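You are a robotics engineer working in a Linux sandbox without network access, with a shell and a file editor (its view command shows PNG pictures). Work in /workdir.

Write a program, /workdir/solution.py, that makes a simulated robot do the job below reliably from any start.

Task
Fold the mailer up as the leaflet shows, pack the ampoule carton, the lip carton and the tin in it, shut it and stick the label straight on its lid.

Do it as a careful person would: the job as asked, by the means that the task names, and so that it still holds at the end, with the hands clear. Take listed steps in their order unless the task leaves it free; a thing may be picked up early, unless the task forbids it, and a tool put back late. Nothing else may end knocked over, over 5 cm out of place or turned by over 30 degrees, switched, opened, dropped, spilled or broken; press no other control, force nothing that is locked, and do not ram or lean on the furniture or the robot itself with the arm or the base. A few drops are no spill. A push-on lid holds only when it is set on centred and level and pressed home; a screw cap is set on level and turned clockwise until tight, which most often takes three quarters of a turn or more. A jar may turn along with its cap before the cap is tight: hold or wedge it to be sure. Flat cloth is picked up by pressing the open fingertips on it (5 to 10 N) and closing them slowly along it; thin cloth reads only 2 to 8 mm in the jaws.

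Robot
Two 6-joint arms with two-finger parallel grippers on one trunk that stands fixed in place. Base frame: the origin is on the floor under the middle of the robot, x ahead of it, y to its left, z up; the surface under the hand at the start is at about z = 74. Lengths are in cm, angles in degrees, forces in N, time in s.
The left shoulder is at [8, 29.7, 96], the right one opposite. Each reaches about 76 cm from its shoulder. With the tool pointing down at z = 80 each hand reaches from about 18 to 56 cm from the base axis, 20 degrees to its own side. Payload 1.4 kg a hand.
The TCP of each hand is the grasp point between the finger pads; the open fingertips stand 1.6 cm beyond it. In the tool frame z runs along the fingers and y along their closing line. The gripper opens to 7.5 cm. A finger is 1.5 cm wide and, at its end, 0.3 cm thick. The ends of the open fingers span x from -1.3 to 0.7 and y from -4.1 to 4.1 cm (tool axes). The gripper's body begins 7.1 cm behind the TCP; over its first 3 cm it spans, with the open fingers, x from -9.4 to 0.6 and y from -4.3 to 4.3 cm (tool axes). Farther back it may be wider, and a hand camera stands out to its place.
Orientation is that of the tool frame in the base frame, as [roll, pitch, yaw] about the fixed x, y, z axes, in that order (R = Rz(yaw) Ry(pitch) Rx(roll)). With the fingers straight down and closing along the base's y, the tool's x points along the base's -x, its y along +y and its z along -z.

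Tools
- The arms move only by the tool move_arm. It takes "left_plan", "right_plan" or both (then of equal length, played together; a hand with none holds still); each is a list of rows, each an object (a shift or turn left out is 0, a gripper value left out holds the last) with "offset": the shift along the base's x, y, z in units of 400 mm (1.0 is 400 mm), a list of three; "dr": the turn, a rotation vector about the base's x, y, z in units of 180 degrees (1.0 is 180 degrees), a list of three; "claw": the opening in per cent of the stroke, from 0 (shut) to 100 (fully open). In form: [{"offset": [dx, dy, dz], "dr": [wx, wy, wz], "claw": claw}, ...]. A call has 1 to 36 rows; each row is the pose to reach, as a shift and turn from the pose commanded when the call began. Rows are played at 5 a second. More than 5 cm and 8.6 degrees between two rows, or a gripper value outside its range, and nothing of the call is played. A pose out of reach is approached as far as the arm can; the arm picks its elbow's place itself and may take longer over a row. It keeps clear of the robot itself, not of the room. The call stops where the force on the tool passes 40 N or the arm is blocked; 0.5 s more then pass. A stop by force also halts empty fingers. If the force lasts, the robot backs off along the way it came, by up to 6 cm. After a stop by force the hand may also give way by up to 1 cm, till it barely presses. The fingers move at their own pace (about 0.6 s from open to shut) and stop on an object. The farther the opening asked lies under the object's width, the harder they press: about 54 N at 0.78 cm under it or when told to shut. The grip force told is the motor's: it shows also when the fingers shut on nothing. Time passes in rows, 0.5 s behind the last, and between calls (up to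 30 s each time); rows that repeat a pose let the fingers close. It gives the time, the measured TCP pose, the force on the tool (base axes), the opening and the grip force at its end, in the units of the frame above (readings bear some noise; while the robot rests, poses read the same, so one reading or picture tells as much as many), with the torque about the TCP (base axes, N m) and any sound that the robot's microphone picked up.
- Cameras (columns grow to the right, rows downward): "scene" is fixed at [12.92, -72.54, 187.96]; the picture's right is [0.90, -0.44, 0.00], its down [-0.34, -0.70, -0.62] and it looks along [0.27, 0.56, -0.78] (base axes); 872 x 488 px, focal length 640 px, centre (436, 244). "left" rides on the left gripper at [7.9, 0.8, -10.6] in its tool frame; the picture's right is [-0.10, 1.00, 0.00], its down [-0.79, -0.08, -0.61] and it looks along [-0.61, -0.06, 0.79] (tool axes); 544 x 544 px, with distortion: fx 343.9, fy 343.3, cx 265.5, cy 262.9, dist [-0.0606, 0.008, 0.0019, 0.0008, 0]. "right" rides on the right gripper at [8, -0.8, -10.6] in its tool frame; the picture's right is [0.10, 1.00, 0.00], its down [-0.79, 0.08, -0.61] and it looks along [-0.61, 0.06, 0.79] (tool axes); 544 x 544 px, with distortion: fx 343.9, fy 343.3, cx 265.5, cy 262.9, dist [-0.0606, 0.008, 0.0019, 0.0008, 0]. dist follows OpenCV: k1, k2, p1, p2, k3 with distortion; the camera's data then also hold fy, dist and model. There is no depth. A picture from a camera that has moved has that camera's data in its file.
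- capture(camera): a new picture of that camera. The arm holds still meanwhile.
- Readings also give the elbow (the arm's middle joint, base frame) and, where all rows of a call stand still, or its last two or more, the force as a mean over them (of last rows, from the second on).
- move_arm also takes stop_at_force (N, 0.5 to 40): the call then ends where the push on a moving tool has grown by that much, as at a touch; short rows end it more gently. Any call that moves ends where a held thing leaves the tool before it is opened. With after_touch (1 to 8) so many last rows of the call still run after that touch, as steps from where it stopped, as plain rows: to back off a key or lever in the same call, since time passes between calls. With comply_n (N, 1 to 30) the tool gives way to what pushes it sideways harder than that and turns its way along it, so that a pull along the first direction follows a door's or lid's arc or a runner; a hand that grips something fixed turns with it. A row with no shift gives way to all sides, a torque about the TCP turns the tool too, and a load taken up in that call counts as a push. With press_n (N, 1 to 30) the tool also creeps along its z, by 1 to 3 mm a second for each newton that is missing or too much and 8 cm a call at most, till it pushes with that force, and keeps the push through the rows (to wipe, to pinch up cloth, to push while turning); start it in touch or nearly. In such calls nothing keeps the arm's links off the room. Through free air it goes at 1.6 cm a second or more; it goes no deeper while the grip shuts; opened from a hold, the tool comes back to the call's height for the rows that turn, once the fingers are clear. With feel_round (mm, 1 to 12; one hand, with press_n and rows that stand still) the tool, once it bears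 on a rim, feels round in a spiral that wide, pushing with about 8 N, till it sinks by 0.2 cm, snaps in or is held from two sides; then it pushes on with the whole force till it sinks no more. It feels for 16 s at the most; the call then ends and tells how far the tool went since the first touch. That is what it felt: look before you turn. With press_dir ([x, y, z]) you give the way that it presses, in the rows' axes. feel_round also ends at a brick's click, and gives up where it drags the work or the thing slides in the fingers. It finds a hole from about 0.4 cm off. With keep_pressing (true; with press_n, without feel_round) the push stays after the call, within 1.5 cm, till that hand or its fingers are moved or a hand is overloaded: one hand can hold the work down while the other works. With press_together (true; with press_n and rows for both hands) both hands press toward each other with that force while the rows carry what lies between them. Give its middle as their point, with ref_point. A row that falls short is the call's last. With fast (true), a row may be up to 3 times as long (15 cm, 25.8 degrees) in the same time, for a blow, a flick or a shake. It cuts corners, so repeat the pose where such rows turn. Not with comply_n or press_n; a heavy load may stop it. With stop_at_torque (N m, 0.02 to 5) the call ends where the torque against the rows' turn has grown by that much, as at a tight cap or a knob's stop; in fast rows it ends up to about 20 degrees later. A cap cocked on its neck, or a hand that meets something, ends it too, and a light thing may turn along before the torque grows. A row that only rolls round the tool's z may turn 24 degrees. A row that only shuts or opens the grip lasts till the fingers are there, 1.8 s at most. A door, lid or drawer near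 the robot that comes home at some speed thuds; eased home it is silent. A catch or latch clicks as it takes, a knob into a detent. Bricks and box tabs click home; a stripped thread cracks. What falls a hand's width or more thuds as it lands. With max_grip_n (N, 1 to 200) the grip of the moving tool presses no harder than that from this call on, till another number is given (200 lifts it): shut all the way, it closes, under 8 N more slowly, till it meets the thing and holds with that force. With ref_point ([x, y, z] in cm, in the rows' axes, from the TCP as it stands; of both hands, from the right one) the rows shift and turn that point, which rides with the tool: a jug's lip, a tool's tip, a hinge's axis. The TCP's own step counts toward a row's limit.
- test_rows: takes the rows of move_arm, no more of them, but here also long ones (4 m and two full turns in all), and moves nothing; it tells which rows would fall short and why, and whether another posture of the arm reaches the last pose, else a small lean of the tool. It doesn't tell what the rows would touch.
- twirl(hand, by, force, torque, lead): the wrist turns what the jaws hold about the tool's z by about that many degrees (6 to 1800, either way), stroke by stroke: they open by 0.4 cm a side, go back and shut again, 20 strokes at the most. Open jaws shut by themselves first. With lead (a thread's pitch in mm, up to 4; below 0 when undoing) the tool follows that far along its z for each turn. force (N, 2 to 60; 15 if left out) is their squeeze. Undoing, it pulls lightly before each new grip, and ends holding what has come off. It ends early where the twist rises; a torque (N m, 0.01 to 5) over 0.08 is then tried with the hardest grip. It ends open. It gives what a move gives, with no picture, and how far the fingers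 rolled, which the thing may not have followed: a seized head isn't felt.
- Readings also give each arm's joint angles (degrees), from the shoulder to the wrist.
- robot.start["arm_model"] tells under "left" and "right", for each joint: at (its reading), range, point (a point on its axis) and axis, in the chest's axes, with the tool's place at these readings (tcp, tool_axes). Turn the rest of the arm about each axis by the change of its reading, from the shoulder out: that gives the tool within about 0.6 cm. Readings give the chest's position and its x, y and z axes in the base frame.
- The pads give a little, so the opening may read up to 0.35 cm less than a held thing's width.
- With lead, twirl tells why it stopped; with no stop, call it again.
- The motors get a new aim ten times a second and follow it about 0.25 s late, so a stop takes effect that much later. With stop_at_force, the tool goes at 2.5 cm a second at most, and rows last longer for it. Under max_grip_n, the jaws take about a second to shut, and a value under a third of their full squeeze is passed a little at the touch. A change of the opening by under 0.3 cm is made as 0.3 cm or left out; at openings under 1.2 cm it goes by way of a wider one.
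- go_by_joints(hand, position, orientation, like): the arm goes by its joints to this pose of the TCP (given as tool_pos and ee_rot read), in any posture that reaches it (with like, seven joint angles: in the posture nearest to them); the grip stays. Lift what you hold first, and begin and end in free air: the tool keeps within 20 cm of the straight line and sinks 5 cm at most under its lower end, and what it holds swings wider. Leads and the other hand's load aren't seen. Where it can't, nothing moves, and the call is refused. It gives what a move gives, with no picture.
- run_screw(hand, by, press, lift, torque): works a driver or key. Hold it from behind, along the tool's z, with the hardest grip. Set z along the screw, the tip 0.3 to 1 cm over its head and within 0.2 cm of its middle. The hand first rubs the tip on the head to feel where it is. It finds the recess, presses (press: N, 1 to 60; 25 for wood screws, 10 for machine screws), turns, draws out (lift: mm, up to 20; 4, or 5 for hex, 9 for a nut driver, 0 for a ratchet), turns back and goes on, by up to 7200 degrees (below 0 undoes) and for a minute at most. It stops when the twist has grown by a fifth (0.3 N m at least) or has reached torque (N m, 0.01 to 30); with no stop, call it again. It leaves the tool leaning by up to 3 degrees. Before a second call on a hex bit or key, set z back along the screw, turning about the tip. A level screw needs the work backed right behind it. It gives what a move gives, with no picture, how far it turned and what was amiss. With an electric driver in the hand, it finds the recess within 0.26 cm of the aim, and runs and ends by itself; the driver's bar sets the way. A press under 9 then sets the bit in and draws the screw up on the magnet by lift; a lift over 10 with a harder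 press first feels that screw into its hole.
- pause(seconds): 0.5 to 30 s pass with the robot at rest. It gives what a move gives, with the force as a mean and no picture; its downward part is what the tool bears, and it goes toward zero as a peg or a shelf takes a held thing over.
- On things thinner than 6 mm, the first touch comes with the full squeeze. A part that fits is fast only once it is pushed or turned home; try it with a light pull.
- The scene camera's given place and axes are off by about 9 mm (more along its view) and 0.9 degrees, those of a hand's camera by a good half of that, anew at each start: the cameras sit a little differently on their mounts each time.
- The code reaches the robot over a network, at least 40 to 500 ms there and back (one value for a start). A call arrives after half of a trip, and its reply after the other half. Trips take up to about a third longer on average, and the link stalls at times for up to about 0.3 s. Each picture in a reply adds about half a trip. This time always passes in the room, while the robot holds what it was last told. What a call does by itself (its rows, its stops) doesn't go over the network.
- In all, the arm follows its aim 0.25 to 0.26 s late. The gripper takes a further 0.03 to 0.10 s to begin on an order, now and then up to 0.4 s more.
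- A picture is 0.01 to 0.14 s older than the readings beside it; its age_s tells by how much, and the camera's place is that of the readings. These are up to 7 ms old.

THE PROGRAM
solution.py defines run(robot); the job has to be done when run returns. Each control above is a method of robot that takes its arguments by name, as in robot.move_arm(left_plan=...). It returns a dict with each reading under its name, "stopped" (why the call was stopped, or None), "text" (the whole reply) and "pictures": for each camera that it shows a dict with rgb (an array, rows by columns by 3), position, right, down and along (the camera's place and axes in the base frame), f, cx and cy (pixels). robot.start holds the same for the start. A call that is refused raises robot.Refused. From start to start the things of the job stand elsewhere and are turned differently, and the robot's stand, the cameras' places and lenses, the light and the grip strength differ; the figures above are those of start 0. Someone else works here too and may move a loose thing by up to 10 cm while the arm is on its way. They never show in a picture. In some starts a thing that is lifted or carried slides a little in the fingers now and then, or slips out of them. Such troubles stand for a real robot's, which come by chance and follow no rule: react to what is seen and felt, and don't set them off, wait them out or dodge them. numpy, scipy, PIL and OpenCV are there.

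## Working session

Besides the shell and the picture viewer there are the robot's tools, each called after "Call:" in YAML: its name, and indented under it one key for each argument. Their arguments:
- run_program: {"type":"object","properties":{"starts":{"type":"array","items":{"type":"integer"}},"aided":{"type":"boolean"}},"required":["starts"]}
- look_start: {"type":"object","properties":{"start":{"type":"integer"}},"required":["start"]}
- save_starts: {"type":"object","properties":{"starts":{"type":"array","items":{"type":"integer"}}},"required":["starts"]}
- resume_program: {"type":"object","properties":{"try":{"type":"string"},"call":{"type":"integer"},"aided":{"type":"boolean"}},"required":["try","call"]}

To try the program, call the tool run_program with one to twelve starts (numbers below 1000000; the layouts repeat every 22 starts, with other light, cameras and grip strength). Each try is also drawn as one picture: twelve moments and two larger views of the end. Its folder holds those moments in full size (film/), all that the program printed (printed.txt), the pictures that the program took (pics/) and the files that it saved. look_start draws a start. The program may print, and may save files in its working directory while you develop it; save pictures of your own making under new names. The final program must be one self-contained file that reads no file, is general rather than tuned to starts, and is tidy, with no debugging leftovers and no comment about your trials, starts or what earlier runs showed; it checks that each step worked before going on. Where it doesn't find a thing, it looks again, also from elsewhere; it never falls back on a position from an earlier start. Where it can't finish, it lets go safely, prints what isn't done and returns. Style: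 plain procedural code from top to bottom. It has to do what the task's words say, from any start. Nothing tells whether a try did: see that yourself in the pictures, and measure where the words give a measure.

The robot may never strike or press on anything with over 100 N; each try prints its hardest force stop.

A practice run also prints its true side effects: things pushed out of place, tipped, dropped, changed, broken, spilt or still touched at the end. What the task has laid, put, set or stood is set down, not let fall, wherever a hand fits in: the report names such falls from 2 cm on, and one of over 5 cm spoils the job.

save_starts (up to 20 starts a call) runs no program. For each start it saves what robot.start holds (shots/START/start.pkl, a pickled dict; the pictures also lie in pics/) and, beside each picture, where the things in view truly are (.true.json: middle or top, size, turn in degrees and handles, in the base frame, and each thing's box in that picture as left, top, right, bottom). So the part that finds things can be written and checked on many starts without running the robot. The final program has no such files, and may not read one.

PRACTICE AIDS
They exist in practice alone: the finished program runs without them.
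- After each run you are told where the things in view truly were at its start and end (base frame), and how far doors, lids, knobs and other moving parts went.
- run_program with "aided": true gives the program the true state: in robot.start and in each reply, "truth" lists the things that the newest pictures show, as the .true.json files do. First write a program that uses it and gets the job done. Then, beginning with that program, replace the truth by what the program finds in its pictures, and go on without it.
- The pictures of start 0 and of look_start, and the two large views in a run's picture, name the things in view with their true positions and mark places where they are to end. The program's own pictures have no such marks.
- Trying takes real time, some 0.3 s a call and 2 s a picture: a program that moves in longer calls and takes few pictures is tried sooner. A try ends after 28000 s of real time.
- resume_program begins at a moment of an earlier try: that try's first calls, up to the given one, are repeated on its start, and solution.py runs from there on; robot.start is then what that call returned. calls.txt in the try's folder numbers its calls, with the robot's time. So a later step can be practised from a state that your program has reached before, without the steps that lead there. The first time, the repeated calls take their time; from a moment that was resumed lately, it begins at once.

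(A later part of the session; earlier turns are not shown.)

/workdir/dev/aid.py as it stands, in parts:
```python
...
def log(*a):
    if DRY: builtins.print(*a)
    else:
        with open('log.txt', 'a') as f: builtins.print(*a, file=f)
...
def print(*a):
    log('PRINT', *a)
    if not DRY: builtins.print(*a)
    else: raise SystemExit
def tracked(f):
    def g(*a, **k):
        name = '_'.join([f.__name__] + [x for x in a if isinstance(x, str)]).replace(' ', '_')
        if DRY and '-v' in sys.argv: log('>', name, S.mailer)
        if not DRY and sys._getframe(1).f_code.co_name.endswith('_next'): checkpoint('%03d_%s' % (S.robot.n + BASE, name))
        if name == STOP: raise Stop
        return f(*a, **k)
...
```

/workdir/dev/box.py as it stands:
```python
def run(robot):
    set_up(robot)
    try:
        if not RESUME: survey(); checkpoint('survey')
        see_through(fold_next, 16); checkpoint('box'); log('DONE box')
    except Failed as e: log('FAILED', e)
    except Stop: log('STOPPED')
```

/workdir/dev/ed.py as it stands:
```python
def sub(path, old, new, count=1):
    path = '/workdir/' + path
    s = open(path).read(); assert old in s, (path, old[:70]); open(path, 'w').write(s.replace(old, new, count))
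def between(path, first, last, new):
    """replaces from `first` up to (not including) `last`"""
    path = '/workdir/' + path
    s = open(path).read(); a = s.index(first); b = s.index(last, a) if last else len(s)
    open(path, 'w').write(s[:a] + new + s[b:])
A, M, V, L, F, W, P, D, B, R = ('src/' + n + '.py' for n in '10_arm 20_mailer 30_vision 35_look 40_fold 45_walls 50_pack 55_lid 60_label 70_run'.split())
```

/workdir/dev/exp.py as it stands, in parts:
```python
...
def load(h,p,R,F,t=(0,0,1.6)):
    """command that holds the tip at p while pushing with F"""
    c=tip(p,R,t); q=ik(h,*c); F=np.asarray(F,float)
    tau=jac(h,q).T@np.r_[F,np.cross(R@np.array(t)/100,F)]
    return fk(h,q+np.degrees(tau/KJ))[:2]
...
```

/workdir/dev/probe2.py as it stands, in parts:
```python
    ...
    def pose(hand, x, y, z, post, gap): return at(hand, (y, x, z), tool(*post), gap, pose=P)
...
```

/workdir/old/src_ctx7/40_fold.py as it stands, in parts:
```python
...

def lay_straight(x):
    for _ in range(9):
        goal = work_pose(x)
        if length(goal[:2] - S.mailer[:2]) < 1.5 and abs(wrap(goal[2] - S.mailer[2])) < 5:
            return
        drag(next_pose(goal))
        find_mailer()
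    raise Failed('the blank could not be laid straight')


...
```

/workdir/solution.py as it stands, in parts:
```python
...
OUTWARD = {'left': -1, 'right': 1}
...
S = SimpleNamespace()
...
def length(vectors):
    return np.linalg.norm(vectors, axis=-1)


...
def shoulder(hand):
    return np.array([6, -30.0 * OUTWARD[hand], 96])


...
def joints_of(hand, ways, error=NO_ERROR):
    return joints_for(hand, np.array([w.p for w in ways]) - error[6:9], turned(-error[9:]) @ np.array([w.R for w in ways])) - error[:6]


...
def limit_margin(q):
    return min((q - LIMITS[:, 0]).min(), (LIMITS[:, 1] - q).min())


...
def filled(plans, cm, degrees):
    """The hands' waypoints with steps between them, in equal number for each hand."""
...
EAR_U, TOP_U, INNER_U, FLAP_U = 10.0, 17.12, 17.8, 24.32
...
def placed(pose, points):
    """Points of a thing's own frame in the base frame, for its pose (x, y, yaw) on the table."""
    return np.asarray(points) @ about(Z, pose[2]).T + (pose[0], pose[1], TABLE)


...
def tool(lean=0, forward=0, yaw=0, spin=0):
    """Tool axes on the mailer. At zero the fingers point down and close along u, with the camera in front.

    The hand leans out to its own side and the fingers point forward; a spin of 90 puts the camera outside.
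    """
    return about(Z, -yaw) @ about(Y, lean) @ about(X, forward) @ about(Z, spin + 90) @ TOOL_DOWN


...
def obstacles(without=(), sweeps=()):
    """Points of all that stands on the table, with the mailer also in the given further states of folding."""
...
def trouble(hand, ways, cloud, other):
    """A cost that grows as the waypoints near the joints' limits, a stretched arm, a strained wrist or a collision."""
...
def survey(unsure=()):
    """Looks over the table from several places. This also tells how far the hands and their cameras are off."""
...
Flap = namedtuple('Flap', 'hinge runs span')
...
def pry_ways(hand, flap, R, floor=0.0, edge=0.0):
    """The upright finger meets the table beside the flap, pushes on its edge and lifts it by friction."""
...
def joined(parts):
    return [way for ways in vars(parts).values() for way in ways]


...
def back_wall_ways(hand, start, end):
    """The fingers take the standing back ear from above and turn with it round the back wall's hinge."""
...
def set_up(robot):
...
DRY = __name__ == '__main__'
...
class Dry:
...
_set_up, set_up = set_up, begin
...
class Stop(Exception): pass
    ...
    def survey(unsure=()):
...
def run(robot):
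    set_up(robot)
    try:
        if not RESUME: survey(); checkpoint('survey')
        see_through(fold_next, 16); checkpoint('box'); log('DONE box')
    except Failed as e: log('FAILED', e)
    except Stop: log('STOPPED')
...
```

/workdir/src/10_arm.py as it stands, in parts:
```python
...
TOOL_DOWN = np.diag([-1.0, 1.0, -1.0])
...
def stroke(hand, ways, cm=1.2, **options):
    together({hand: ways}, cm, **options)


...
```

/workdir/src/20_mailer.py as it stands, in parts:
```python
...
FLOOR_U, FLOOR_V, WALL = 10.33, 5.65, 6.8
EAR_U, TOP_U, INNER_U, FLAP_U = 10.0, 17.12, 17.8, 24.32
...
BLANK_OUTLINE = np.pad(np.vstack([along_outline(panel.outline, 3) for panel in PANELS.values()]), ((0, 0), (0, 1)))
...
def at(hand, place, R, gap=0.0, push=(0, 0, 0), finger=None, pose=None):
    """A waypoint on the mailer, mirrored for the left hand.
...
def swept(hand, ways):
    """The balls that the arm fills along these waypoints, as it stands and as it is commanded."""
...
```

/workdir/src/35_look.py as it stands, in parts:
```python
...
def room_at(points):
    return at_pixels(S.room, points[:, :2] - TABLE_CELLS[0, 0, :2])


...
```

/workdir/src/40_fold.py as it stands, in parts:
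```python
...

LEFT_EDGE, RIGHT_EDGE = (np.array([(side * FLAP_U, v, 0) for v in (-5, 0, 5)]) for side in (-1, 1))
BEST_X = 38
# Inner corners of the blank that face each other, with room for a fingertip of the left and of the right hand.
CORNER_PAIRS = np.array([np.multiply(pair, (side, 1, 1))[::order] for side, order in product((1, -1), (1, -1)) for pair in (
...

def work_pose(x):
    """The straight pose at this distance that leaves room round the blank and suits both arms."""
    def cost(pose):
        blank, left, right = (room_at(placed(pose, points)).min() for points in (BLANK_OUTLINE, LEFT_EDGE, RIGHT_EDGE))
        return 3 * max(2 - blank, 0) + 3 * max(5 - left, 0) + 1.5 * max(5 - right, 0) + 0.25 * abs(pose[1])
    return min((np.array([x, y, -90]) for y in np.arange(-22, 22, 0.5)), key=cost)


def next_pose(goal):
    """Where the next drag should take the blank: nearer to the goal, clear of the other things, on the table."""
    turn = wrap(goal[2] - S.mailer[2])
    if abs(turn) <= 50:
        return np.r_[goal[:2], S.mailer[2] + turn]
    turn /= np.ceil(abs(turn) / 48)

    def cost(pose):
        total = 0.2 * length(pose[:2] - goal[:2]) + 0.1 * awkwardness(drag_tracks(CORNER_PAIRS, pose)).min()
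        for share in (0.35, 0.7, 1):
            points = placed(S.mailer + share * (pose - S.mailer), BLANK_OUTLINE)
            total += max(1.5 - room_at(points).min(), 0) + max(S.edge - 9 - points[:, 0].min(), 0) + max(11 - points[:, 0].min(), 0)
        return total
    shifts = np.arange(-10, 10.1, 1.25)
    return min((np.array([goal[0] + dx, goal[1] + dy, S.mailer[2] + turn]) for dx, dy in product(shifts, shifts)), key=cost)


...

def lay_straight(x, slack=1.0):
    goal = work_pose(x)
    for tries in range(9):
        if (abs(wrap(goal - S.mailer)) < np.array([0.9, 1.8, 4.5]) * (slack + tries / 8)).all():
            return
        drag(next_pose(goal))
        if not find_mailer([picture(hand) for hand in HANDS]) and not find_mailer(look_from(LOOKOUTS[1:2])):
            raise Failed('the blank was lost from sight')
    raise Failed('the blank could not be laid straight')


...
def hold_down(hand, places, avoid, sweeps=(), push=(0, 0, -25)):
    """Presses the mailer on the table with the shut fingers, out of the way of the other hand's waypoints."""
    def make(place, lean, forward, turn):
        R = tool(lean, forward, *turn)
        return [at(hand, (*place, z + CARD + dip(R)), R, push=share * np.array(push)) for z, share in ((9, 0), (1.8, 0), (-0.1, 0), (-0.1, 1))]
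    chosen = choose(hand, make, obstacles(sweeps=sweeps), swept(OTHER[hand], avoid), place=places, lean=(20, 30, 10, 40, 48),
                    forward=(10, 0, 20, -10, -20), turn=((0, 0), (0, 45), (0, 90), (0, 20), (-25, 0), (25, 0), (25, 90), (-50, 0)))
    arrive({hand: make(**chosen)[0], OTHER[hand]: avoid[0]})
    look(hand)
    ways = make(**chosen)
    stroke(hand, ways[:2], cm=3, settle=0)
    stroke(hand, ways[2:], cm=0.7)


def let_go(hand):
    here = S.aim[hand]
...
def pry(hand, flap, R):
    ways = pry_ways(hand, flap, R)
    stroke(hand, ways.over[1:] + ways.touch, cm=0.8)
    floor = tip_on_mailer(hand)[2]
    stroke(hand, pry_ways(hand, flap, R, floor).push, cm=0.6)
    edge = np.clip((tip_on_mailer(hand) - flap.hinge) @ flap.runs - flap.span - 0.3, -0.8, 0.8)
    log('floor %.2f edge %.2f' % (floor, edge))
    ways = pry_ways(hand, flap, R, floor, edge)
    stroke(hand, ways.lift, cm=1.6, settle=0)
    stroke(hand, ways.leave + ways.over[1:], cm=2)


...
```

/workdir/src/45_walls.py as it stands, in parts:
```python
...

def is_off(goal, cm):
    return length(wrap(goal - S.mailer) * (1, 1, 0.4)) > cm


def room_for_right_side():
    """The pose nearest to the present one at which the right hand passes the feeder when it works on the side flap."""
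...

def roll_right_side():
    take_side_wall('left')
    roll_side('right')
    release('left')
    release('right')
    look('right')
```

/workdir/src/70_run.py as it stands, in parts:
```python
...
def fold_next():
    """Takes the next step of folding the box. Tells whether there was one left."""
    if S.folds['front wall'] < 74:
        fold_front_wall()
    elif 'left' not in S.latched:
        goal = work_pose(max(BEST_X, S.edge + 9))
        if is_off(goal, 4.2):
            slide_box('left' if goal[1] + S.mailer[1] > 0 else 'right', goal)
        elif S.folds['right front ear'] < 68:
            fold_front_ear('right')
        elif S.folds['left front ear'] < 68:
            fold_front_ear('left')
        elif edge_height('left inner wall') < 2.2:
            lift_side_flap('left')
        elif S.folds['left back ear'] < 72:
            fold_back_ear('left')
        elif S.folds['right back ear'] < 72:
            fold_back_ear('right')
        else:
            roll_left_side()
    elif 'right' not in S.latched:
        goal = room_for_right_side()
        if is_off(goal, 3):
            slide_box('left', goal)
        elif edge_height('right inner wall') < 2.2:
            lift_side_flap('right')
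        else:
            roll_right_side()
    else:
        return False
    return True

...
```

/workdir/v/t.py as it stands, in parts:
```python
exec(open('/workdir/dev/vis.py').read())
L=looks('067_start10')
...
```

```bash
cd /workdir; sed -i "s/    else: raise SystemExit/    else:\n        import traceback; traceback.print_exc(limit=-6) if sys.exc_info()[0] else None; raise SystemExit/" dev/aid.py; sed -i 's/r.stderr\[-600:\]/r.stderr[-1200:]/' dev/mk; dev/mk dev/box.py -d 6 20 -v 2>&1 | cut -c1-240
```

```text
--- start 6
== survey t=17.8
> fold_front_wall [ 49.  -19.3 -46. ]
> lay_straight [ 49.  -19.3 -46. ]
  choose drag l {'lean': 12, 'forward': 12, 'yaw': 20} cost 0.0 margin 32 q3 54 strain 8 room 7.9 (0.1s) 
  choose drag r {'lean': 5, 'forward': 12, 'yaw': 0} cost 0.3 margin 27 q3 51 strain 9 room 2.4 (0.0s) 
  choose fold_front_wall r {'u': -1.5, 'lean': 28, 'forward': 18} cost 1.5 margin 9 q3 145 strain 14 room 4.6 (0.0s) 
  choose hold_down l {'place': (7.5, 4.7), 'lean': 48, 'forward': 0, 'turn': (0, 45)} cost 38.8 margin 28 q3 50 strain 22 room 0.3 (1.5s) cloud 5.3 ball 38 row 4/8 at [-15.  -6.   5.] table 2.7 beam 14.7 arm 1.3
floor 0.00 edge -0.80
> fold_front_ear_right [ 42.2 -21.  -90. ]
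  choose fold_front_ear r {'lean': 20, 'forward': 6} cost 0.0 margin 13 q3 122 strain 2 room 5.4 (0.0s) 
  choose hold_front_wall l {'u': 5, 'lean': 25} cost 0.0 margin 34 q3 56 strain 8 room 1.7 (0.0s) 
> fold_front_ear_left [ 42.2 -21.  -90. ]
  choose fold_front_ear l {'lean': 28, 'forward': 6} cost 0.0 margin 55 q3 77 strain 2 room 5.4 (0.0s) 
  choose hold_front_wall r {'u': 3.5, 'lean': 25} cost 0.0 margin 32 q3 124 strain 4 room 1.6 (0.0s) 
> lift_side_flap_left [ 42.2 -21.  -90. ]
  choose crease l {'R': 0} cost 1.7 margin 28 q3 63 strain 15 room 3.4 (0.0s) 
  choose crease l {'R': 0, 'leans': (35, 40)} cost 0.0 margin 55 q3 95 strain 0 room 1.7 (0.0s) 
  choose hold_down r {'place': (3, 0), 'lean': 20, 'forward': 10, 'turn': (0, 0)} cost 0.0 margin 49 q3 105 strain 9 room 1.7 (0.0s) 
floor -0.06 edge 0.00
> fold_back_ear_left [ 42.2 -21.  -90. ]
PRINT Trying again, as the left hand finds no posture for its work.^^^
  File "/workdir/solution.py", line 2005, in g
    return f(*a, **k)
  File "/workdir/solution.py", line 1311, in fold_back_ear
    crease(hand, hand + ' back ear', flap, [tool(0, forward, yaw) for yaw in (0, 15, 25) for forward in (8, 15, 22)], 3.5, 172,
    ~~~~~~^^^^^^^^^^^^^^^^^^^^^^^^^^^^^^^^^^^^^^^^^^^^^^^^^^^^^^^^^^^^^^^^^^^^^^^^^^^^^^^^^^^^^^^^^^^^^^^^^^^^^^^^^^^^^^^^^^^^^
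           [(3, 4), (5, 3.5)], {hand + ' back ear': (20, 55, 96)}, pressed=1.5)
           ^^^^^^^^^^^^^^^^^^^^^^^^^^^^^^^^^^^^^^^^^^^^^^^^^^^^^^^^^^^^^^^^^^^^
  File "/workdir/solution.py", line 1209, in crease
    upright = choose(hand, lambda R: joined(pry_ways(hand, flap, R)), cloud, None, R=postures)['R']
              ~~~~~~^^^^^^^^^^^^^^^^^^^^^^^^^^^^^^^^^^^^^^^^^^^^^^^^^^^^^^^^^^^^^^^^^^^^^^^^^^
  File "/workdir/solution.py", line 1946, in choose
    t = time.time(); c = _choose(hand, make, cloud, other, **choices); ways = make(**c); arm = swept(hand, ways)
                         ~~~~~~~^^^^^^^^^^^^^^^^^^^^^^^^^^^^^^^^^^^^^
  File "/workdir/solution.py", line 493, in choose
    raise Failed(f'the {hand} hand finds no posture for its work')
Failed: the left hand finds no posture for its work

--- start 20
== survey t=19.2
> fold_front_wall [47.5  1.1  9. ]
> lay_straight [47.5  1.1  9. ]
  choose drag l {'lean': 5, 'forward': 5, 'yaw': 0} cost 0.0 margin 47 q3 114 strain 7 room 5.0 (0.0s) 
  choose drag r {'lean': 5, 'forward': 5, 'yaw': 0} cost 0.0 margin 24 q3 56 strain 7 room 4.3 (0.0s) 
  choose drag l {'lean': 5, 'forward': 5, 'yaw': 70} cost 0.0 margin 16 q3 134 strain 9 room 2.1 (0.1s) 
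  choose drag r {'lean': 5, 'forward': 5, 'yaw': 0} cost 0.4 margin 21 q3 50 strain 8 room 7.0 (0.0s) 
  choose drag l {'lean': 5, 'forward': 5, 'yaw': 0} cost 0.0 margin 47 q3 93 strain 8 room 6.3 (0.0s) 
  choose drag r {'lean': 5, 'forward': 5, 'yaw': 0} cost 0.0 margin 39 q3 90 strain 8 room 2.2 (0.0s) 
  choose fold_front_wall r {'u': 8.5, 'lean': 20, 'forward': 10} cost 1.2 margin 39 q3 121 strain 12 room 1.4 (0.0s) 
  choose hold_down l {'place': (-2.5, 4.7), 'lean': 48, 'forward': -10, 'turn': (0, 45)} cost 1.7 margin 40 q3 80 strain 15 room 2.0 (2.2s) 
floor 0.00 edge -0.80
> fold_front_ear_right [ 37.7   7.  -90. ]
  choose fold_front_ear r {'lean': 28, 'forward': 0} cost 0.0 margin 38 q3 115 strain 2 room 2.2 (0.0s) 
  choose hold_front_wall l {'u': 3.5, 'lean': 25} cost 0.0 margin 40 q3 127 strain 6 room 1.8 (0.0s) 
> fold_front_ear_left [ 37.7   7.  -90. ]
  choose fold_front_ear l {'lean': 28, 'forward': 0} cost 0.0 margin 23 q3 129 strain 2 room 2.2 (0.0s) 
  choose hold_front_wall r {'u': 3.5, 'lean': 25} cost 0.0 margin 59 q3 104 strain 7 room 1.8 (0.0s) 
> lift_side_flap_left [ 37.7   7.  -90. ]
  choose crease l {'R': 0} cost 0.5 margin 44 q3 110 strain 11 room 3.1 (0.0s) 
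  choose crease l {'R': 0, 'leans': (35, 40)} cost 0.0 margin 37 q3 102 strain 0 room 1.7 (0.0s) 
  choose hold_down r {'place': (3, 0), 'lean': 20, 'forward': 0, 'turn': (0, 45)} cost 0.0 margin 40 q3 74 strain 7 room 2.6 (0.0s) 
floor -0.06 edge 0.00
> fold_back_ear_left [ 37.7   7.  -90. ]
  choose crease l {'R': 0} cost 0.6 margin 39 q3 87 strain 11 room 2.3 (0.0s) 
  choose crease l {'R': 0, 'leans': (45, 45)} cost 0.0 margin 42 q3 90 strain 3 room 1.5 (0.0s) 
  choose hold_down r {'place': (3, 4), 'lean': 20, 'forward': 10, 'turn': (0, 45)} cost 0.4 margin 47 q3 76 strain 10 room 1.6 (0.0s) 
floor -0.03 edge -0.00
> fold_back_ear_right [ 37.7   7.  -90. ]
  choose crease r {'R': 0} cost 1.3 margin 31 q3 68 strain 13 room 5.3 (0.0s) 
  choose crease r {'R': 0, 'leans': (45, 45)} cost 0.0 margin 46 q3 93 strain 3 room 1.6 (0.0s) 
  choose hold_down l {'place': (3, 4), 'lean': 20, 'forward': 10, 'turn': (0, 45)} cost 0.0 margin 54 q3 101 strain 9 room 1.6 (0.0s) 
floor -0.03 edge -0.00
> roll_left_side [ 37.7   7.  -90. ]
  choose hold_down l {'place': (5, -1), 'lean': 20, 'forward': 20, 'turn': (0, 45)} cost 0.5 margin 40 q3 127 strain 5 room 1.4 (0.5s) 
PRINT Trying again, as the right hand cannot reach a place.Traceback (most recent call last):
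  File "/workdir/solution.py", line 1957, in stroke
    return _stroke(hand, ways, *a, **k)
  File "/workdir/solution.py", line 286, in stroke
    together({hand: ways}, cm, **options)
    ~~~~~~~~^^^^^^^^^^^^^^^^^^^^^^^^^^^^^
  File "/workdir/solution.py", line 281, in together
    if not move(plans, cm, **options):
           ~~~~^^^^^^^^^^^^^^^^^^^^^^
  File "/workdir/solution.py", line 1934, in move
    ok = _move(plans, *a, **k)
  File "/workdir/solution.py", line 251, in move
    rows = {hand: commands(hand, ways) for hand, ways in dense.items()}
                  ~~~~~~~~^^^^^^^^^^^^
  File "/workdir/solution.py", line 229, in commands
    raise Failed(f'the {hand} hand cannot reach a place')
Failed: the right hand cannot reach a place
```

```bash
cd /workdir; python3 - <<'E'
import json
for s in range(22):
    T={}
    for c in ('scene','left','right'):
        for t in json.load(open(f'shots/{s}/pics/000_{c}.true.json'))['things']: T[t['name']]=t
    f=lambda n: '%6.1f %6.1f %4.0f'%(T[n]['centre'][0],T[n]['centre'][1],T[n]['yaw']) if n in T else ' '*18
    print('%2d'%s,'M',f('mailer'),'| tray',f('goods tray'),'| tin',f('tin'),'| amp',f('ampoule carton'),'| label',f('label'))
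print(T.keys())
E
```

```text
 0 M   41.0    0.2  -74 | tray   52.0   38.5  -90 | tin   48.8   38.5  -90 | amp   59.5   38.5  -88 | label   50.7  -33.2 -111
 1 M   40.7   -3.7  -99 | tray   47.0   28.5  -90 | tin   43.8   28.5  -90 | amp   54.5   28.5  -88 | label   47.0  -42.6  -90
 2 M   33.9   -6.2  -92 | tray                    | tin   38.8   28.5  -90 | amp   49.5   28.5  -88 | label   41.7  -43.3  -69
 3 M   33.4   -3.6  -97 | tray   39.3   30.9   90 | tin   42.5   31.0   90 | amp   31.8   30.9   92 | label   41.6  -39.6  -84
 4 M   38.0    5.7  -65 | tray   47.3   38.9  -92 | tin   44.1   39.0  -92 | amp   54.7   38.7  -90 | label   47.1  -34.2  -70
 5 M   44.5   -6.1  -65 | tray   51.7   28.7  -90 | tin   48.5   28.7  -90 | amp   59.2   28.7  -88 | label   51.3  -42.8  -88
 6 M   49.0  -19.3  -46 | tray                    | tin   55.5   17.3  -83 | amp   66.1   18.6  -81 | label   56.7  -49.5  -88
 7 M   46.5    5.7 -103 | tray   52.0   38.5  -90 | tin   48.8   38.5  -90 | amp   59.5   38.5  -88 | label   51.3  -34.9  -87
 8 M   34.8    1.2 -107 | tray   42.5   38.3  -85 | tin   39.3   38.0  -85 | amp   50.0   38.9  -83 | label   41.4  -33.4  -70
 9 M   32.8    0.9  -99 | tray                    | tin   38.4   33.3  -95 | amp   49.1   32.3  -93 | label   42.1  -36.4  -92
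10 M   41.5   10.0  138 | tray   42.2   43.2  -87 | tin   39.0   43.0  -87 | amp   49.7   43.6  -85 | label   41.8  -27.6  -81
11 M   47.5    4.0  141 | tray   41.2   38.0  147 | tin   42.9   40.7  147 | amp   37.2   31.7  149 | label   47.3  -34.1  -83
12 M   47.5    3.6  -51 | tray                    | tin   47.6   40.3  -95 | amp   58.2   39.4  -93 | label   55.8  -28.7  -79
13 M   39.2   -7.3  -85 | tray                    | tin   43.4   29.2  -90 | amp   54.1   29.3  -88 | label   46.1  -43.4  -93
14 M   34.9   -8.5 -114 | tray   42.0   23.5  -90 | tin   38.8   23.5  -90 | amp   49.5   23.5  -88 | label   42.3  -46.7 -100
15 M   39.1   -0.8 -144 | tray   42.0   33.5  -90 | tin   38.8   33.5  -90 | amp   49.5   33.5  -88 | label   41.0  -38.1  -79
16 M   41.1   -0.4  -86 | tray   45.2   33.6   88 | tin   48.4   33.5   88 | amp   37.7   33.9   90 | label   45.7  -34.3  -93
17 M   39.3   -9.8  -70 | tray                    | tin   44.8   28.7  -87 | amp   55.5   29.3  -85 | label   47.2  -43.5 -115
18 M   38.3    7.3  -58 | tray   43.9   39.8   98 | tin   47.1   40.2   98 | amp   36.5   38.7  100 | label   47.0  -36.0  -71
19 M   38.8    5.8 -109 | tray                    | tin   43.4   38.4  -70 | amp   53.5   42.0  -68 | label   46.3  -35.6  -87
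20 M   47.5    1.1    9 | tray   47.0   43.5  -90 | tin   43.8   43.5  -90 | amp   54.5   43.5  -88 | label   45.9  -29.1  -95
21 M   47.3    1.8  -95 | tray                    | tin   53.8   38.5  -90 | amp   64.5   38.5  -88 | label   56.9  -31.7  -93
dict_keys(['mailer', 'ampoule carton', 'mailer inside', 'lip carton', 'tin', 'label', 'mailer right front ear', 'mailer front wall', 'mailer left front ear', 'mailer right outer wall', 'mailer right wall top', 'mailer right inner wall', 'mailer left inner wall', 'mailer left wall top', 'mailer left outer wall', 'mailer right back ear'])
```

View /workdir/shots/6/pics/000_scene.png

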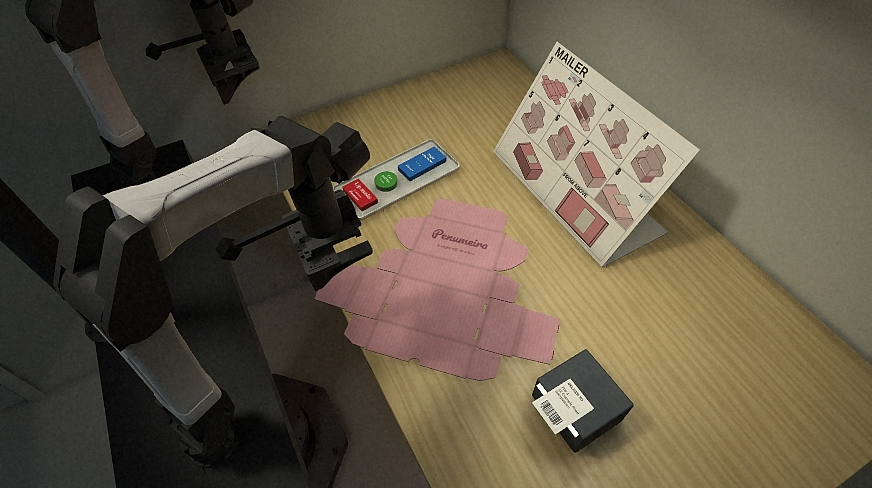

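```bash
cd /workdir; cat > /tmp/t1.py <<'E'
import sys; sys.argv=['x','20']
src=open('/workdir/solution.py').read().split('if DRY:\n    run(')[0]
exec(src)
set_up(Dry(20)); survey()
for M in [(37.7,7,-90),(38,3,-90),(38,0,-90),(38,-8,-90),(41,0,-90),(41,7,-90),(42,-21,-90),(38,7,-80),(38,7,-100)]:
    S.mailer=np.array(M,float)
    for s,e in ((0,63),(26,86)):
        w=joined(back_wall_ways('right',s,e)); q=joints_of('right',filled({'right':w},3,10)['right'])
        print(M,s,e,'min',q.min(0).round(),'max',q.max(0).round(),'margin %.0f'%limit_margin(q))
E
python3 /tmp/t1.py
```

```text
PRINT (37.7, 7, -90) 0 63 min [ 30.  31.  10. -36.  90.  27.] max [ 48.  84. 128.  86. 132.  36.] margin -12
```

```bash
cd /workdir; cat > /tmp/t1.py <<'E'
import sys; sys.argv=['x','20']
src=open('/workdir/solution.py').read().split('if DRY:\n    run(')[0]
exec(src)
P=builtins.print
set_up(Dry(20)); survey()
S.places={}; S.clutter=np.zeros((0,3))
S.folds.update({'front wall':88,'left front ear':92,'right front ear':92})
def d(hand,place): return length((placed(S.mailer,np.multiply(place,(OUTWARD[hand],1,1)))-shoulder(hand))[:2])
flap = Flap(np.array([EAR_U, 8.5, 0]), X, 5.1)
for M in [(37.7,7,-90),(38,3,-90),(38,0,-90),(36,3,-90),(38,-8,-90),(41,0,-90),(41,-5,-90),(41,7,-90),(42,-21,-90),(39,-15,-90),(39,-15,-70),(38,7,-100),(38,4,-105),(34,0,-90)]:
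    S.mailer=np.array(M,float); cloud=obstacles(without=['left back ear','right back ear','back wall'])
    w=joined(back_wall_ways('right',0,63)); q=joints_of('right',filled({'right':w},3,10)['right'])
    c=min(trouble('left',joined(pry_ways('left',flap,tool(0,f,y))),cloud,None) for y in (0,15,25) for f in (8,15,22))
    P(M,'wall d %.1f q3 %.0f margin %.0f trouble %.1f'%(d('right',(10.2,10.5,0)),q[:,2].min(),limit_margin(q),trouble('right',w,cloud,None)),'| left ear d %.1f trouble %.1f'%(d('left',(16,8.5,0)),c))
E
python3 /tmp/t1.py
```

```text
(37.7, 7, -90) wall d 50.0 q3 10 margin -12 trouble 1011.9 | left ear d 40.8 trouble 0.5
(38, 3, -90) wall d 48.2 q3 38 margin 16 trouble 34.5 | left ear d 42.0 trouble 0.6
(38, 0, -90) wall d 46.9 q3 49 margin 23 trouble 30.7 | left ear d 42.9 trouble 0.8
(36, 3, -90) wall d 46.5 q3 52 margin 25 trouble 30.2 | left ear d 40.0 trouble 0.7
(38, -8, -90) wall d 44.1 q3 64 margin 23 trouble 30.1 | left ear d 46.1 trouble 1.2
(41, 0, -90) wall d 49.6 q3 11 margin -11 trouble 1011.3 | left ear d 45.7 trouble 0.7
(41, -5, -90) wall d 47.8 q3 39 margin 17 trouble 34.0 | left ear d 47.5 trouble 1.0
(41, 7, -90) wall d 52.8 q3 -13 margin -35 trouble 1034.9 | left ear d 44.1 trouble 0.5
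(42, -21, -90) wall d 46.5 q3 49 margin 23 trouble 30.7 | left ear d 56.6 trouble 1014.5
(39, -15, -90) wall d 43.8 q3 65 margin 20 trouble 30.1 | left ear d 50.6 trouble 1.6
(39, -15, -70) wall d 47.2 q3 43 margin 21 trouble 32.2 | left ear d 44.6 trouble 13.7
(38, 7, -100) wall d 47.7 q3 47 margin 23 trouble 31.0 | left ear d 44.0 trouble 0.4
(38, 4, -105) wall d 44.9 q3 65 margin 31 trouble 30.1 | left ear d 46.1 trouble 0.4
(34, 0, -90) wall d 43.3 q3 70 margin 27 trouble 30.1 | left ear d 39.1 trouble 0.9
```

```bash
cd /workdir; cat > /tmp/e.py <<'E'
import sys; sys.path.insert(0,'/workdir/dev')
from ed import *
between(F, "LEFT_EDGE, RIGHT_EDGE =", "# Inner corners", "BEST_X = 38\n")
between(F, "def work_pose(x):", "def next_pose(goal):", '''def cramped(pose, room, us, vs):
    return max(room - room_at(placed(pose, [*product(us, vs, [0])])).min(), 0)


def far_off(pose, hand, place, most):
    return max(length((at(hand, (*place, 0), TOOL_DOWN, pose=pose).p - shoulder(hand))[:2]) - most, 0)


def askew(pose, on_table):
    """A cost for a pose that is not straight before the robot, or at which these places do not lie well on the table."""
    return (0.5 * abs(pose[0] - BEST_X) + 0.15 * abs(pose[1]) + 0.12 * abs(pose[2] + 90)
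            + 3 * max(S.edge + 2.5 - placed(pose, on_table)[:, 0].min(), 0))


def unfit_for_left_side(pose):
    """A cost for too little room round the blank, and for back ears that are hard to reach."""
    return (3 * max(2 - room_at(placed(pose, BLANK_OUTLINE)).min(), 0) + 3 * cramped(pose, 5, [-FLAP_U], (-3, 0, 3))
            + cramped(pose, 3, (18, 23), (6, 11)) + 3 * far_off(pose, 'right', (EAR_U, 10.5), 45.5) + 2 * far_off(pose, 'left', (16, 8.5), 49)
            + askew(pose, [(-5, -6, 0), (5, -6, 0), (-26, 0, 0)]))


''')
sub(F, """def lay_straight(x, slack=1.0):
    goal = work_pose(x)
""", """def lay_straight(x):
    goal = min((np.array([x, y, -90]) for y in np.arange(-22, 22, 0.5)), key=unfit_for_left_side)
""")
sub(F, "(slack + tries / 8)", "(1 + tries / 8)")
between(W, "def is_off(goal, cm):", "def roll_right_side():", '''def better_pose(unfit):
    """The pose that suits the next work best, if that is worth sliding the mailer to, or else None."""
    poses = product(np.arange(BEST_X - 3, BEST_X + 6, 1.5), np.arange(-21, 25, 1.5), (-110, -100, -90, -80, -70))
    best = min(map(np.array, poses), key=unfit)
    return best if unfit(S.mailer) > unfit(best) + 4 else None


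def unfit_for_right_side(pose):
    """The right hand must pass the feeder when it works on the side flap."""
    return (3 * cramped(pose, 4, (26, 31, 36), (-5, 0, 5, 9)) + 3 * cramped(pose, 2, [-FLOOR_U - 3], (-5, 0, 5))
            + 2 * far_off(pose, 'left', (3, 0), 47) + askew(pose, [(-FLOOR_U, -2, 0), (26, 0, 0)]))


''')
sub(R, """        goal = work_pose(max(BEST_X, S.edge + 9))
        if is_off(goal, 4.2):
""", """        goal = better_pose(unfit_for_left_side)
        if goal is not None:
""")
sub(R, """        goal = room_for_right_side()
        if is_off(goal, 3):
""", """        goal = better_pose(unfit_for_right_side)
        if goal is not None:
""")
sub('dev/aid.py', "if DRY and '-v' in sys.argv: log('>', name, S.mailer)", "if DRY and ('-v' in sys.argv or 'slide' in name or 'front_ear_right' in name or 'roll' in name): log('>', name, S.mailer)")
E
python3 /tmp/e.py; sed -i "s/    log('floor %.2f edge %.2f' % (floor, edge))/    DRY or log('floor %.2f edge %.2f' % (floor, edge))/" src/40_fold.py; time dev/mk dev/box.py -d 6 20 12 21 0 5 7 11 14 17 2>&1 | cut -c1-240
```

```text
--- start 6
== survey t=17.8
  choose hold_down l {'place': (7.5, 4.7), 'lean': 48, 'forward': 0, 'turn': (0, 45)} cost 38.6 margin 31 q3 53 strain 22 room 0.2 (1.3s) cloud 5.3 ball 38 row 4/8 at [-15.  -6.   5.] table 2.7 beam 14.7 arm 1.2
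> slide_box_right [ 42.2 -20.  -90. ]
> fold_front_ear_right [ 39.5 -16.5 -80. ]
  choose crease l {'R': 0} cost 5.4 margin 40 q3 95 strain 17 room 6.6 (0.0s) 
  choose crease l {'R': 2} cost 4.4 margin 41 q3 69 strain 16 room 1.9 (0.0s) 
> roll_left_side [ 39.5 -16.5 -80. ]
> slide_box_left [ 39.5 -16.5 -80. ]
> roll_right_side [ 38.   -7.5 -90. ]
== box t=441.6
DONE box
PRINT dry ok 441.6 s 200 calls 48 looks
--- start 20
== survey t=19.2
> slide_box_left [ 37.7   3.  -90. ]
> fold_front_ear_right [  38.     1.5 -110. ]
  choose fold_front_ear r {'lean': 12, 'forward': 0} cost 6.8 margin 43 q3 112 strain 2 room 0.2 (0.0s) cloud 12.4 ball 33 row 17/24 at [-10.  -6.   7.] table 11.1 beam 0.2
  choose hold_front_wall l {'u': 6.2, 'lean': 35} cost 3.2 margin 34 q3 116 strain 6 room 0.7 (0.0s) cloud 1.2 ball 49 row 3/6 at [-10.  -6.   7.] table 8.1 beam 11.3 arm 1.7
> roll_left_side [  38.     1.5 -110. ]
  choose hold_down l {'place': (5, -1), 'lean': 30, 'forward': 10, 'turn': (0, 90)} cost 3.9 margin 44 q3 110 strain 4 room 0.5 (2.5s) cloud 0.5 ball 19 row 4/6 at [-9.  6. 19.] table 5.1 beam 14.4 arm 2.2
  choose crease r {'R': 3, 'leans': (25, 35)} cost 3.1 margin 25 q3 147 strain 0 room 0.7 (0.1s) cloud 3.9 ball 29 row 3/13 at [26. 12.  8.] table 6.6 beam 0.7
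  TRAVEL right arrive room 0.4 margin 29 cloud 5.3 ball 47 row 6/13 at [15.  7. 14.] table 12.6 beam 0.4 arm 5.7
> roll_right_side [  38.     1.5 -110. ]
  choose roll_side r {'forward': 15} cost 139.4 margin 7 q3 115 strain 0 room -3.7 (0.0s) cloud 1.0 ball 33 row 16/21 at [15.  7. 15.] table 4.5 beam -2.2 arm 6.2
  TRAVEL right roll_side room -2.2 margin 14 cloud 3.3 ball 47 row 0/10 at [22. -1.  5.] table 10.8 beam -2.2 arm 29.5
== box t=457.0
DONE box
PRINT dry ok 457.0 s 203 calls 54 looks
--- start 12
== survey t=19.2
  choose hold_down l {'place': (3.9, 4.7), 'lean': 48, 'forward': -10, 'turn': (0, 45)} cost 6.3 margin 34 q3 61 strain 15 room 0.4 (1.9s) cloud 5.2 ball 38 row 4/8 at [-15.  -6.   5.] table 3.2 beam 19.4 arm 1.4
> slide_box_right [ 41.3  -3.  -90. ]
> fold_front_ear_right [  39.5   -1.5 -100. ]
  choose crease r {'R': 2, 'leans': (45, 45)} cost 3.1 margin 46 q3 123 strain 4 room 0.7 (0.1s) cloud 0.7 ball 38 row 14/21 at [10. -5.  7.] table 3.7 beam 12.7
> roll_left_side [  39.5   -1.5 -100. ]
> roll_right_side [  39.5   -1.5 -100. ]
== box t=427.0
DONE box
PRINT dry ok 427.0 s 191 calls 46 looks
--- start 21
== survey t=18.2
  choose hold_down l {'place': (5.5, 4.7), 'lean': 48, 'forward': -10, 'turn': (0, 45)} cost 9.1 margin 30 q3 52 strain 15 room 0.2 (1.7s) cloud 6.0 ball 38 row 4/8 at [-15.  -6.   5.] table 3.2 beam 20.3 arm 1.2
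> slide_box_right [ 42.4  -6.  -90. ]
> fold_front_ear_right [ 39.5  -7.5 -90. ]
> roll_left_side [ 39.5  -7.5 -90. ]
> slide_box_left [ 39.5  -7.5 -90. ]
> roll_right_side [ 38.   0. -90.]
== box t=440.0
DONE box
PRINT dry ok 440.0 s 200 calls 48 looks
--- start 0
== survey t=17.0
  choose hold_down l {'place': (-0.8999999999999999, 4.7), 'lean': 48, 'forward': -10, 'turn': (0, 45)} cost 7.2 margin 27 q3 49 strain 15 room 0.3 (1.7s) cloud 4.5 ball 38 row 4/8 at [-14.  -6.   5.] table 3.2 beam 20.3 arm 1.3
> slide_box_right [ 42.5  -1.  -90. ]
> fold_front_ear_right [ 36.5  -1.5 -90. ]
> roll_left_side [ 36.5  -1.5 -90. ]
> slide_box_left [ 36.5  -1.5 -90. ]
> roll_right_side [  38.    0. -100.]
  TRAVEL right roll_side room 0.8 margin 28 cloud 3.3 ball 47 row 0/4 at [22. -1.  5.] table 10.4 beam 0.8 arm 30.6
== box t=432.6
DONE box
PRINT dry ok 432.6 s 200 calls 48 looks
--- start 5
== survey t=18.0
> fold_front_ear_right [ 36.8  -8.  -90. ]
> roll_left_side [ 36.8  -8.  -90. ]
> slide_box_left [ 36.8  -8.  -90. ]
> roll_right_side [ 38.    4.5 -90. ]
== box t=422.2
DONE box
PRINT dry ok 422.2 s 190 calls 46 looks
--- start 7
== survey t=17.2
> fold_front_ear_right [ 36.8  -1.  -90. ]
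> roll_left_side [ 36.8  -1.  -90. ]
> slide_box_left [ 36.8  -1.  -90. ]
> roll_right_side [  38.    0. -100.]
  TRAVEL right roll_side room 0.8 margin 28 cloud 3.3 ball 47 row 0/4 at [22. -1.  5.] table 10.4 beam 0.8 arm 30.6
== box t=417.8
DONE box
PRINT dry ok 417.8 s 190 calls 46 looks
--- start 11
== survey t=16.8
  choose hold_down l {'place': (5.5, 4.7), 'lean': 48, 'forward': -10, 'turn': (0, 45)} cost 4.3 margin 41 q3 69 strain 15 room 0.9 (2.0s) cloud 6.0 ball 38 row 4/8 at [-15.  -6.   5.] table 3.2 beam 16.9 arm 1.9
> slide_box_right [ 39.1  -7.  -90. ]
> fold_front_ear_right [  36.5   -4.5 -110. ]
  choose fold_front_ear r {'lean': 12, 'forward': 0} cost 57.8 margin 30 q3 126 strain 2 room -1.3 (0.0s) cloud 12.4 ball 33 row 17/24 at [-10.  -6.   7.] table 11.1 beam -1.3
  TRAVEL right arrive room -0.1 margin 37 cloud 3.0 ball 39 row 4/5 at [12. -7.  7.] table 17.5 beam -0.1 arm 20.2
> roll_left_side [  36.5   -4.5 -110. ]
  choose crease r {'R': 3} cost 3.2 margin 30 q3 136 strain 13 room 1.0 (0.0s) cloud 4.5 ball 30 row 11/14 at [15.  7. 15.] table 8.6 beam 1.0
  choose crease r {'R': 3, 'leans': (25, 35)} cost 41.0 margin 26 q3 145 strain 0 room -0.8 (0.1s) cloud 6.2 ball 54 row 8/13 at [15.  7. 14.] table 6.6 beam -0.8
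  TRAVEL right arrive room -1.1 margin 30 cloud 5.5 ball 47 row 11/17 at [15.  7. 15.] table 12.6 beam -1.1 arm 6.6
> roll_right_side [  36.5   -4.5 -110. ]
  choose roll_side r {'forward': 15} cost 188.5 margin 8 q3 128 strain 0 room -5.1 (0.0s) cloud 0.7 ball 14 row 20/21 at [ 5.  8. 24.] table 4.5 beam -2.2 arm 6.0
  TRAVEL right roll_side room -2.2 margin 22 cloud 3.3 ball 47 row 0/10 at [22. -1.  5.] table 10.8 beam -2.2 arm 28.6
== box t=457.2
DONE box
PRINT dry ok 457.2 s 204 calls 54 looks
--- start 14
== survey t=18.4
  choose hold_down l {'place': (7.5, 4.7), 'lean': 48, 'forward': -10, 'turn': (0, 45)} cost 3.9 margin 42 q3 71 strain 16 room 1.4 (1.9s) 
> fold_front_ear_right [ 37.3 -13.  -90. ]
> roll_left_side [ 37.3 -13.  -90. ]
> slide_box_left [ 37.3 -13.  -90. ]
> roll_right_side [ 38.   0. -90.]
== box t=422.8
DONE box
PRINT dry ok 422.8 s 190 calls 46 looks
--- start 17
== survey t=18.6
  choose hold_down l {'place': (7.5, 4.7), 'lean': 48, 'forward': -10, 'turn': (0, 45)} cost 4.0 margin 40 q3 70 strain 15 room 1.0 (1.8s) cloud 6.9 ball 38 row 4/8 at [-30.   1.   2.] table 3.2 beam 16.9 arm 2.0
> fold_front_ear_right [ 39.  -8. -90.]
> roll_left_side [ 39.  -8. -90.]
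> slide_box_left [ 39.  -8. -90.]
> roll_right_side [ 38.    4.5 -90. ]
== box t=420.4
DONE box
PRINT dry ok 420.4 s 190 calls 46 looks
real	1m12.896s
user	1m13.437s
sys	0m0.863s
```

```bash
cd /workdir; cat > /tmp/e.py <<'E'
import sys; sys.path.insert(0,'/workdir/dev')
from ed import *
between(F, "def askew(pose, on_table):", "def next_pose(goal):", '''def too_near(pose, least, us, v):
    """By how much these places lie too near the robot's body or the table's edge."""
    return max(max(S.edge + 2.5, least) - placed(pose, [(u, v, 0) for u in us])[:, 0].min(), 0)


def askew(pose):
    return 0.5 * abs(pose[0] - BEST_X) + 0.15 * abs(pose[1]) + 0.15 * abs(pose[2] + 90)


def unfit_for_left_side(pose):
    """A cost for too little room round the blank, and for ears and a side flap that are hard to reach."""
    return (3 * max(2 - room_at(placed(pose, BLANK_OUTLINE)).min(), 0) + 3 * cramped(pose, 5, [-FLAP_U], (-3, 0, 3))
            + cramped(pose, 3, (18, 23), (6, 11)) + 3 * far_off(pose, 'right', (EAR_U, 10.5), 45.5) + 2 * far_off(pose, 'left', (16, 8.5), 49)
            + 3 * too_near(pose, 30.5, (-EAR_U, EAR_U), -6) + 3 * too_near(pose, 35, [-26], 0) + askew(pose))


''')
sub(W, "+ askew(pose, [(-FLOOR_U, -2, 0), (26, 0, 0)]))", "+ 3 * too_near(pose, 35.5, (-FLOOR_U, 26), 0) + askew(pose))")
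sub(F, """    stroke(hand, ways[2:], cm=0.7)


def let_go""", """    share = min(14.5 / swept(hand, ways).strain, 1)
    stroke(hand, [ways[2], ways[3]._replace(push=share * ways[3].push)], cm=0.7)


def let_go""")
E
python3 /tmp/e.py; time dev/mk dev/box.py -d 6 20 12 0 11 2>&1 | cut -c1-240
```

```text
--- start 6
== survey t=17.8
  choose hold_down l {'place': (7.5, 4.7), 'lean': 48, 'forward': 0, 'turn': (0, 45)} cost 38.6 margin 31 q3 53 strain 22 room 0.2 (1.4s) cloud 5.3 ball 38 row 4/8 at [-15.  -6.   5.] table 2.7 beam 14.7 arm 1.2
> slide_box_right [ 42.2 -20.  -90. ]
> fold_front_ear_right [ 39.5 -16.5 -80. ]
  choose crease l {'R': 0} cost 5.4 margin 40 q3 95 strain 17 room 6.6 (0.0s) 
  choose crease l {'R': 2} cost 4.4 margin 41 q3 69 strain 16 room 1.9 (0.0s) 
> roll_left_side [ 39.5 -16.5 -80. ]
> slide_box_left [ 39.5 -16.5 -80. ]
> roll_right_side [ 38.   -7.5 -90. ]
== box t=441.0
DONE box
PRINT dry ok 441.0 s 200 calls 48 looks
--- start 20
== survey t=19.2
> slide_box_left [ 37.7   3.  -90. ]
> fold_front_ear_right [ 36.5   0.  -90. ]
  choose crease r {'R': 5, 'leans': (25, 35)} cost 16.7 margin 57 q3 115 strain 4 room -0.1 (0.2s) cloud -0.1 ball 46 row 2/21 at [23.  8.  8.] table 6.1 beam 13.2
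> roll_left_side [ 36.5   0.  -90. ]
> slide_box_left [ 36.5   0.  -90. ]
> roll_right_side [ 38.  18. -90.]
== box t=471.4
DONE box
PRINT dry ok 471.4 s 212 calls 56 looks
--- start 12
== survey t=19.2
  choose hold_down l {'place': (3.9, 4.7), 'lean': 48, 'forward': -10, 'turn': (0, 45)} cost 6.3 margin 34 q3 61 strain 15 room 0.4 (1.8s) cloud 5.2 ball 38 row 4/8 at [-15.  -6.   5.] table 3.2 beam 19.4 arm 1.4
> slide_box_right [ 41.3  -3.  -90. ]
> fold_front_ear_right [ 38.  -3. -90.]
> roll_left_side [ 38.  -3. -90.]
> roll_right_side [ 38.  -3. -90.]
== box t=425.0
DONE box
PRINT dry ok 425.0 s 191 calls 46 looks
--- start 0
== survey t=17.0
  choose hold_down l {'place': (-0.8999999999999999, 4.7), 'lean': 48, 'forward': -10, 'turn': (0, 45)} cost 7.2 margin 27 q3 49 strain 15 room 0.3 (1.7s) cloud 4.5 ball 38 row 4/8 at [-14.  -6.   5.] table 3.2 beam 20.3 arm 1.3
> slide_box_right [ 42.5  -1.  -90. ]
> fold_front_ear_right [ 36.5  -1.5 -90. ]
> roll_left_side [ 36.5  -1.5 -90. ]
> slide_box_left [ 36.5  -1.5 -90. ]
> roll_right_side [ 38.   13.5 -90. ]
== box t=436.8
DONE box
PRINT dry ok 436.8 s 200 calls 48 looks
--- start 11
== survey t=16.8
  choose hold_down l {'place': (5.5, 4.7), 'lean': 48, 'forward': -10, 'turn': (0, 45)} cost 4.3 margin 41 q3 69 strain 15 room 0.9 (1.8s) cloud 6.0 ball 38 row 4/8 at [-15.  -6.   5.] table 3.2 beam 16.9 arm 1.9
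> slide_box_right [ 39.1  -7.  -90. ]
> fold_front_ear_right [  39.5   -1.5 -110. ]
> roll_left_side [  39.5   -1.5 -110. ]
  choose hold_down l {'place': (3, -1), 'lean': 30, 'forward': 20, 'turn': (0, 45)} cost 3.3 margin 61 q3 107 strain 6 room 0.7 (2.2s) cloud 0.9 ball 32 row 4/6 at [-10.  -3.   7.] table 4.1 beam 13.0 arm 1.7
> slide_box_left [  39.5   -1.5 -110. ]
> roll_right_side [ 39.5  12.  -90. ]
== box t=474.0
DONE box
PRINT dry ok 474.0 s 212 calls 56 looks
real	0m37.651s
user	0m37.848s
sys	0m0.462s
```

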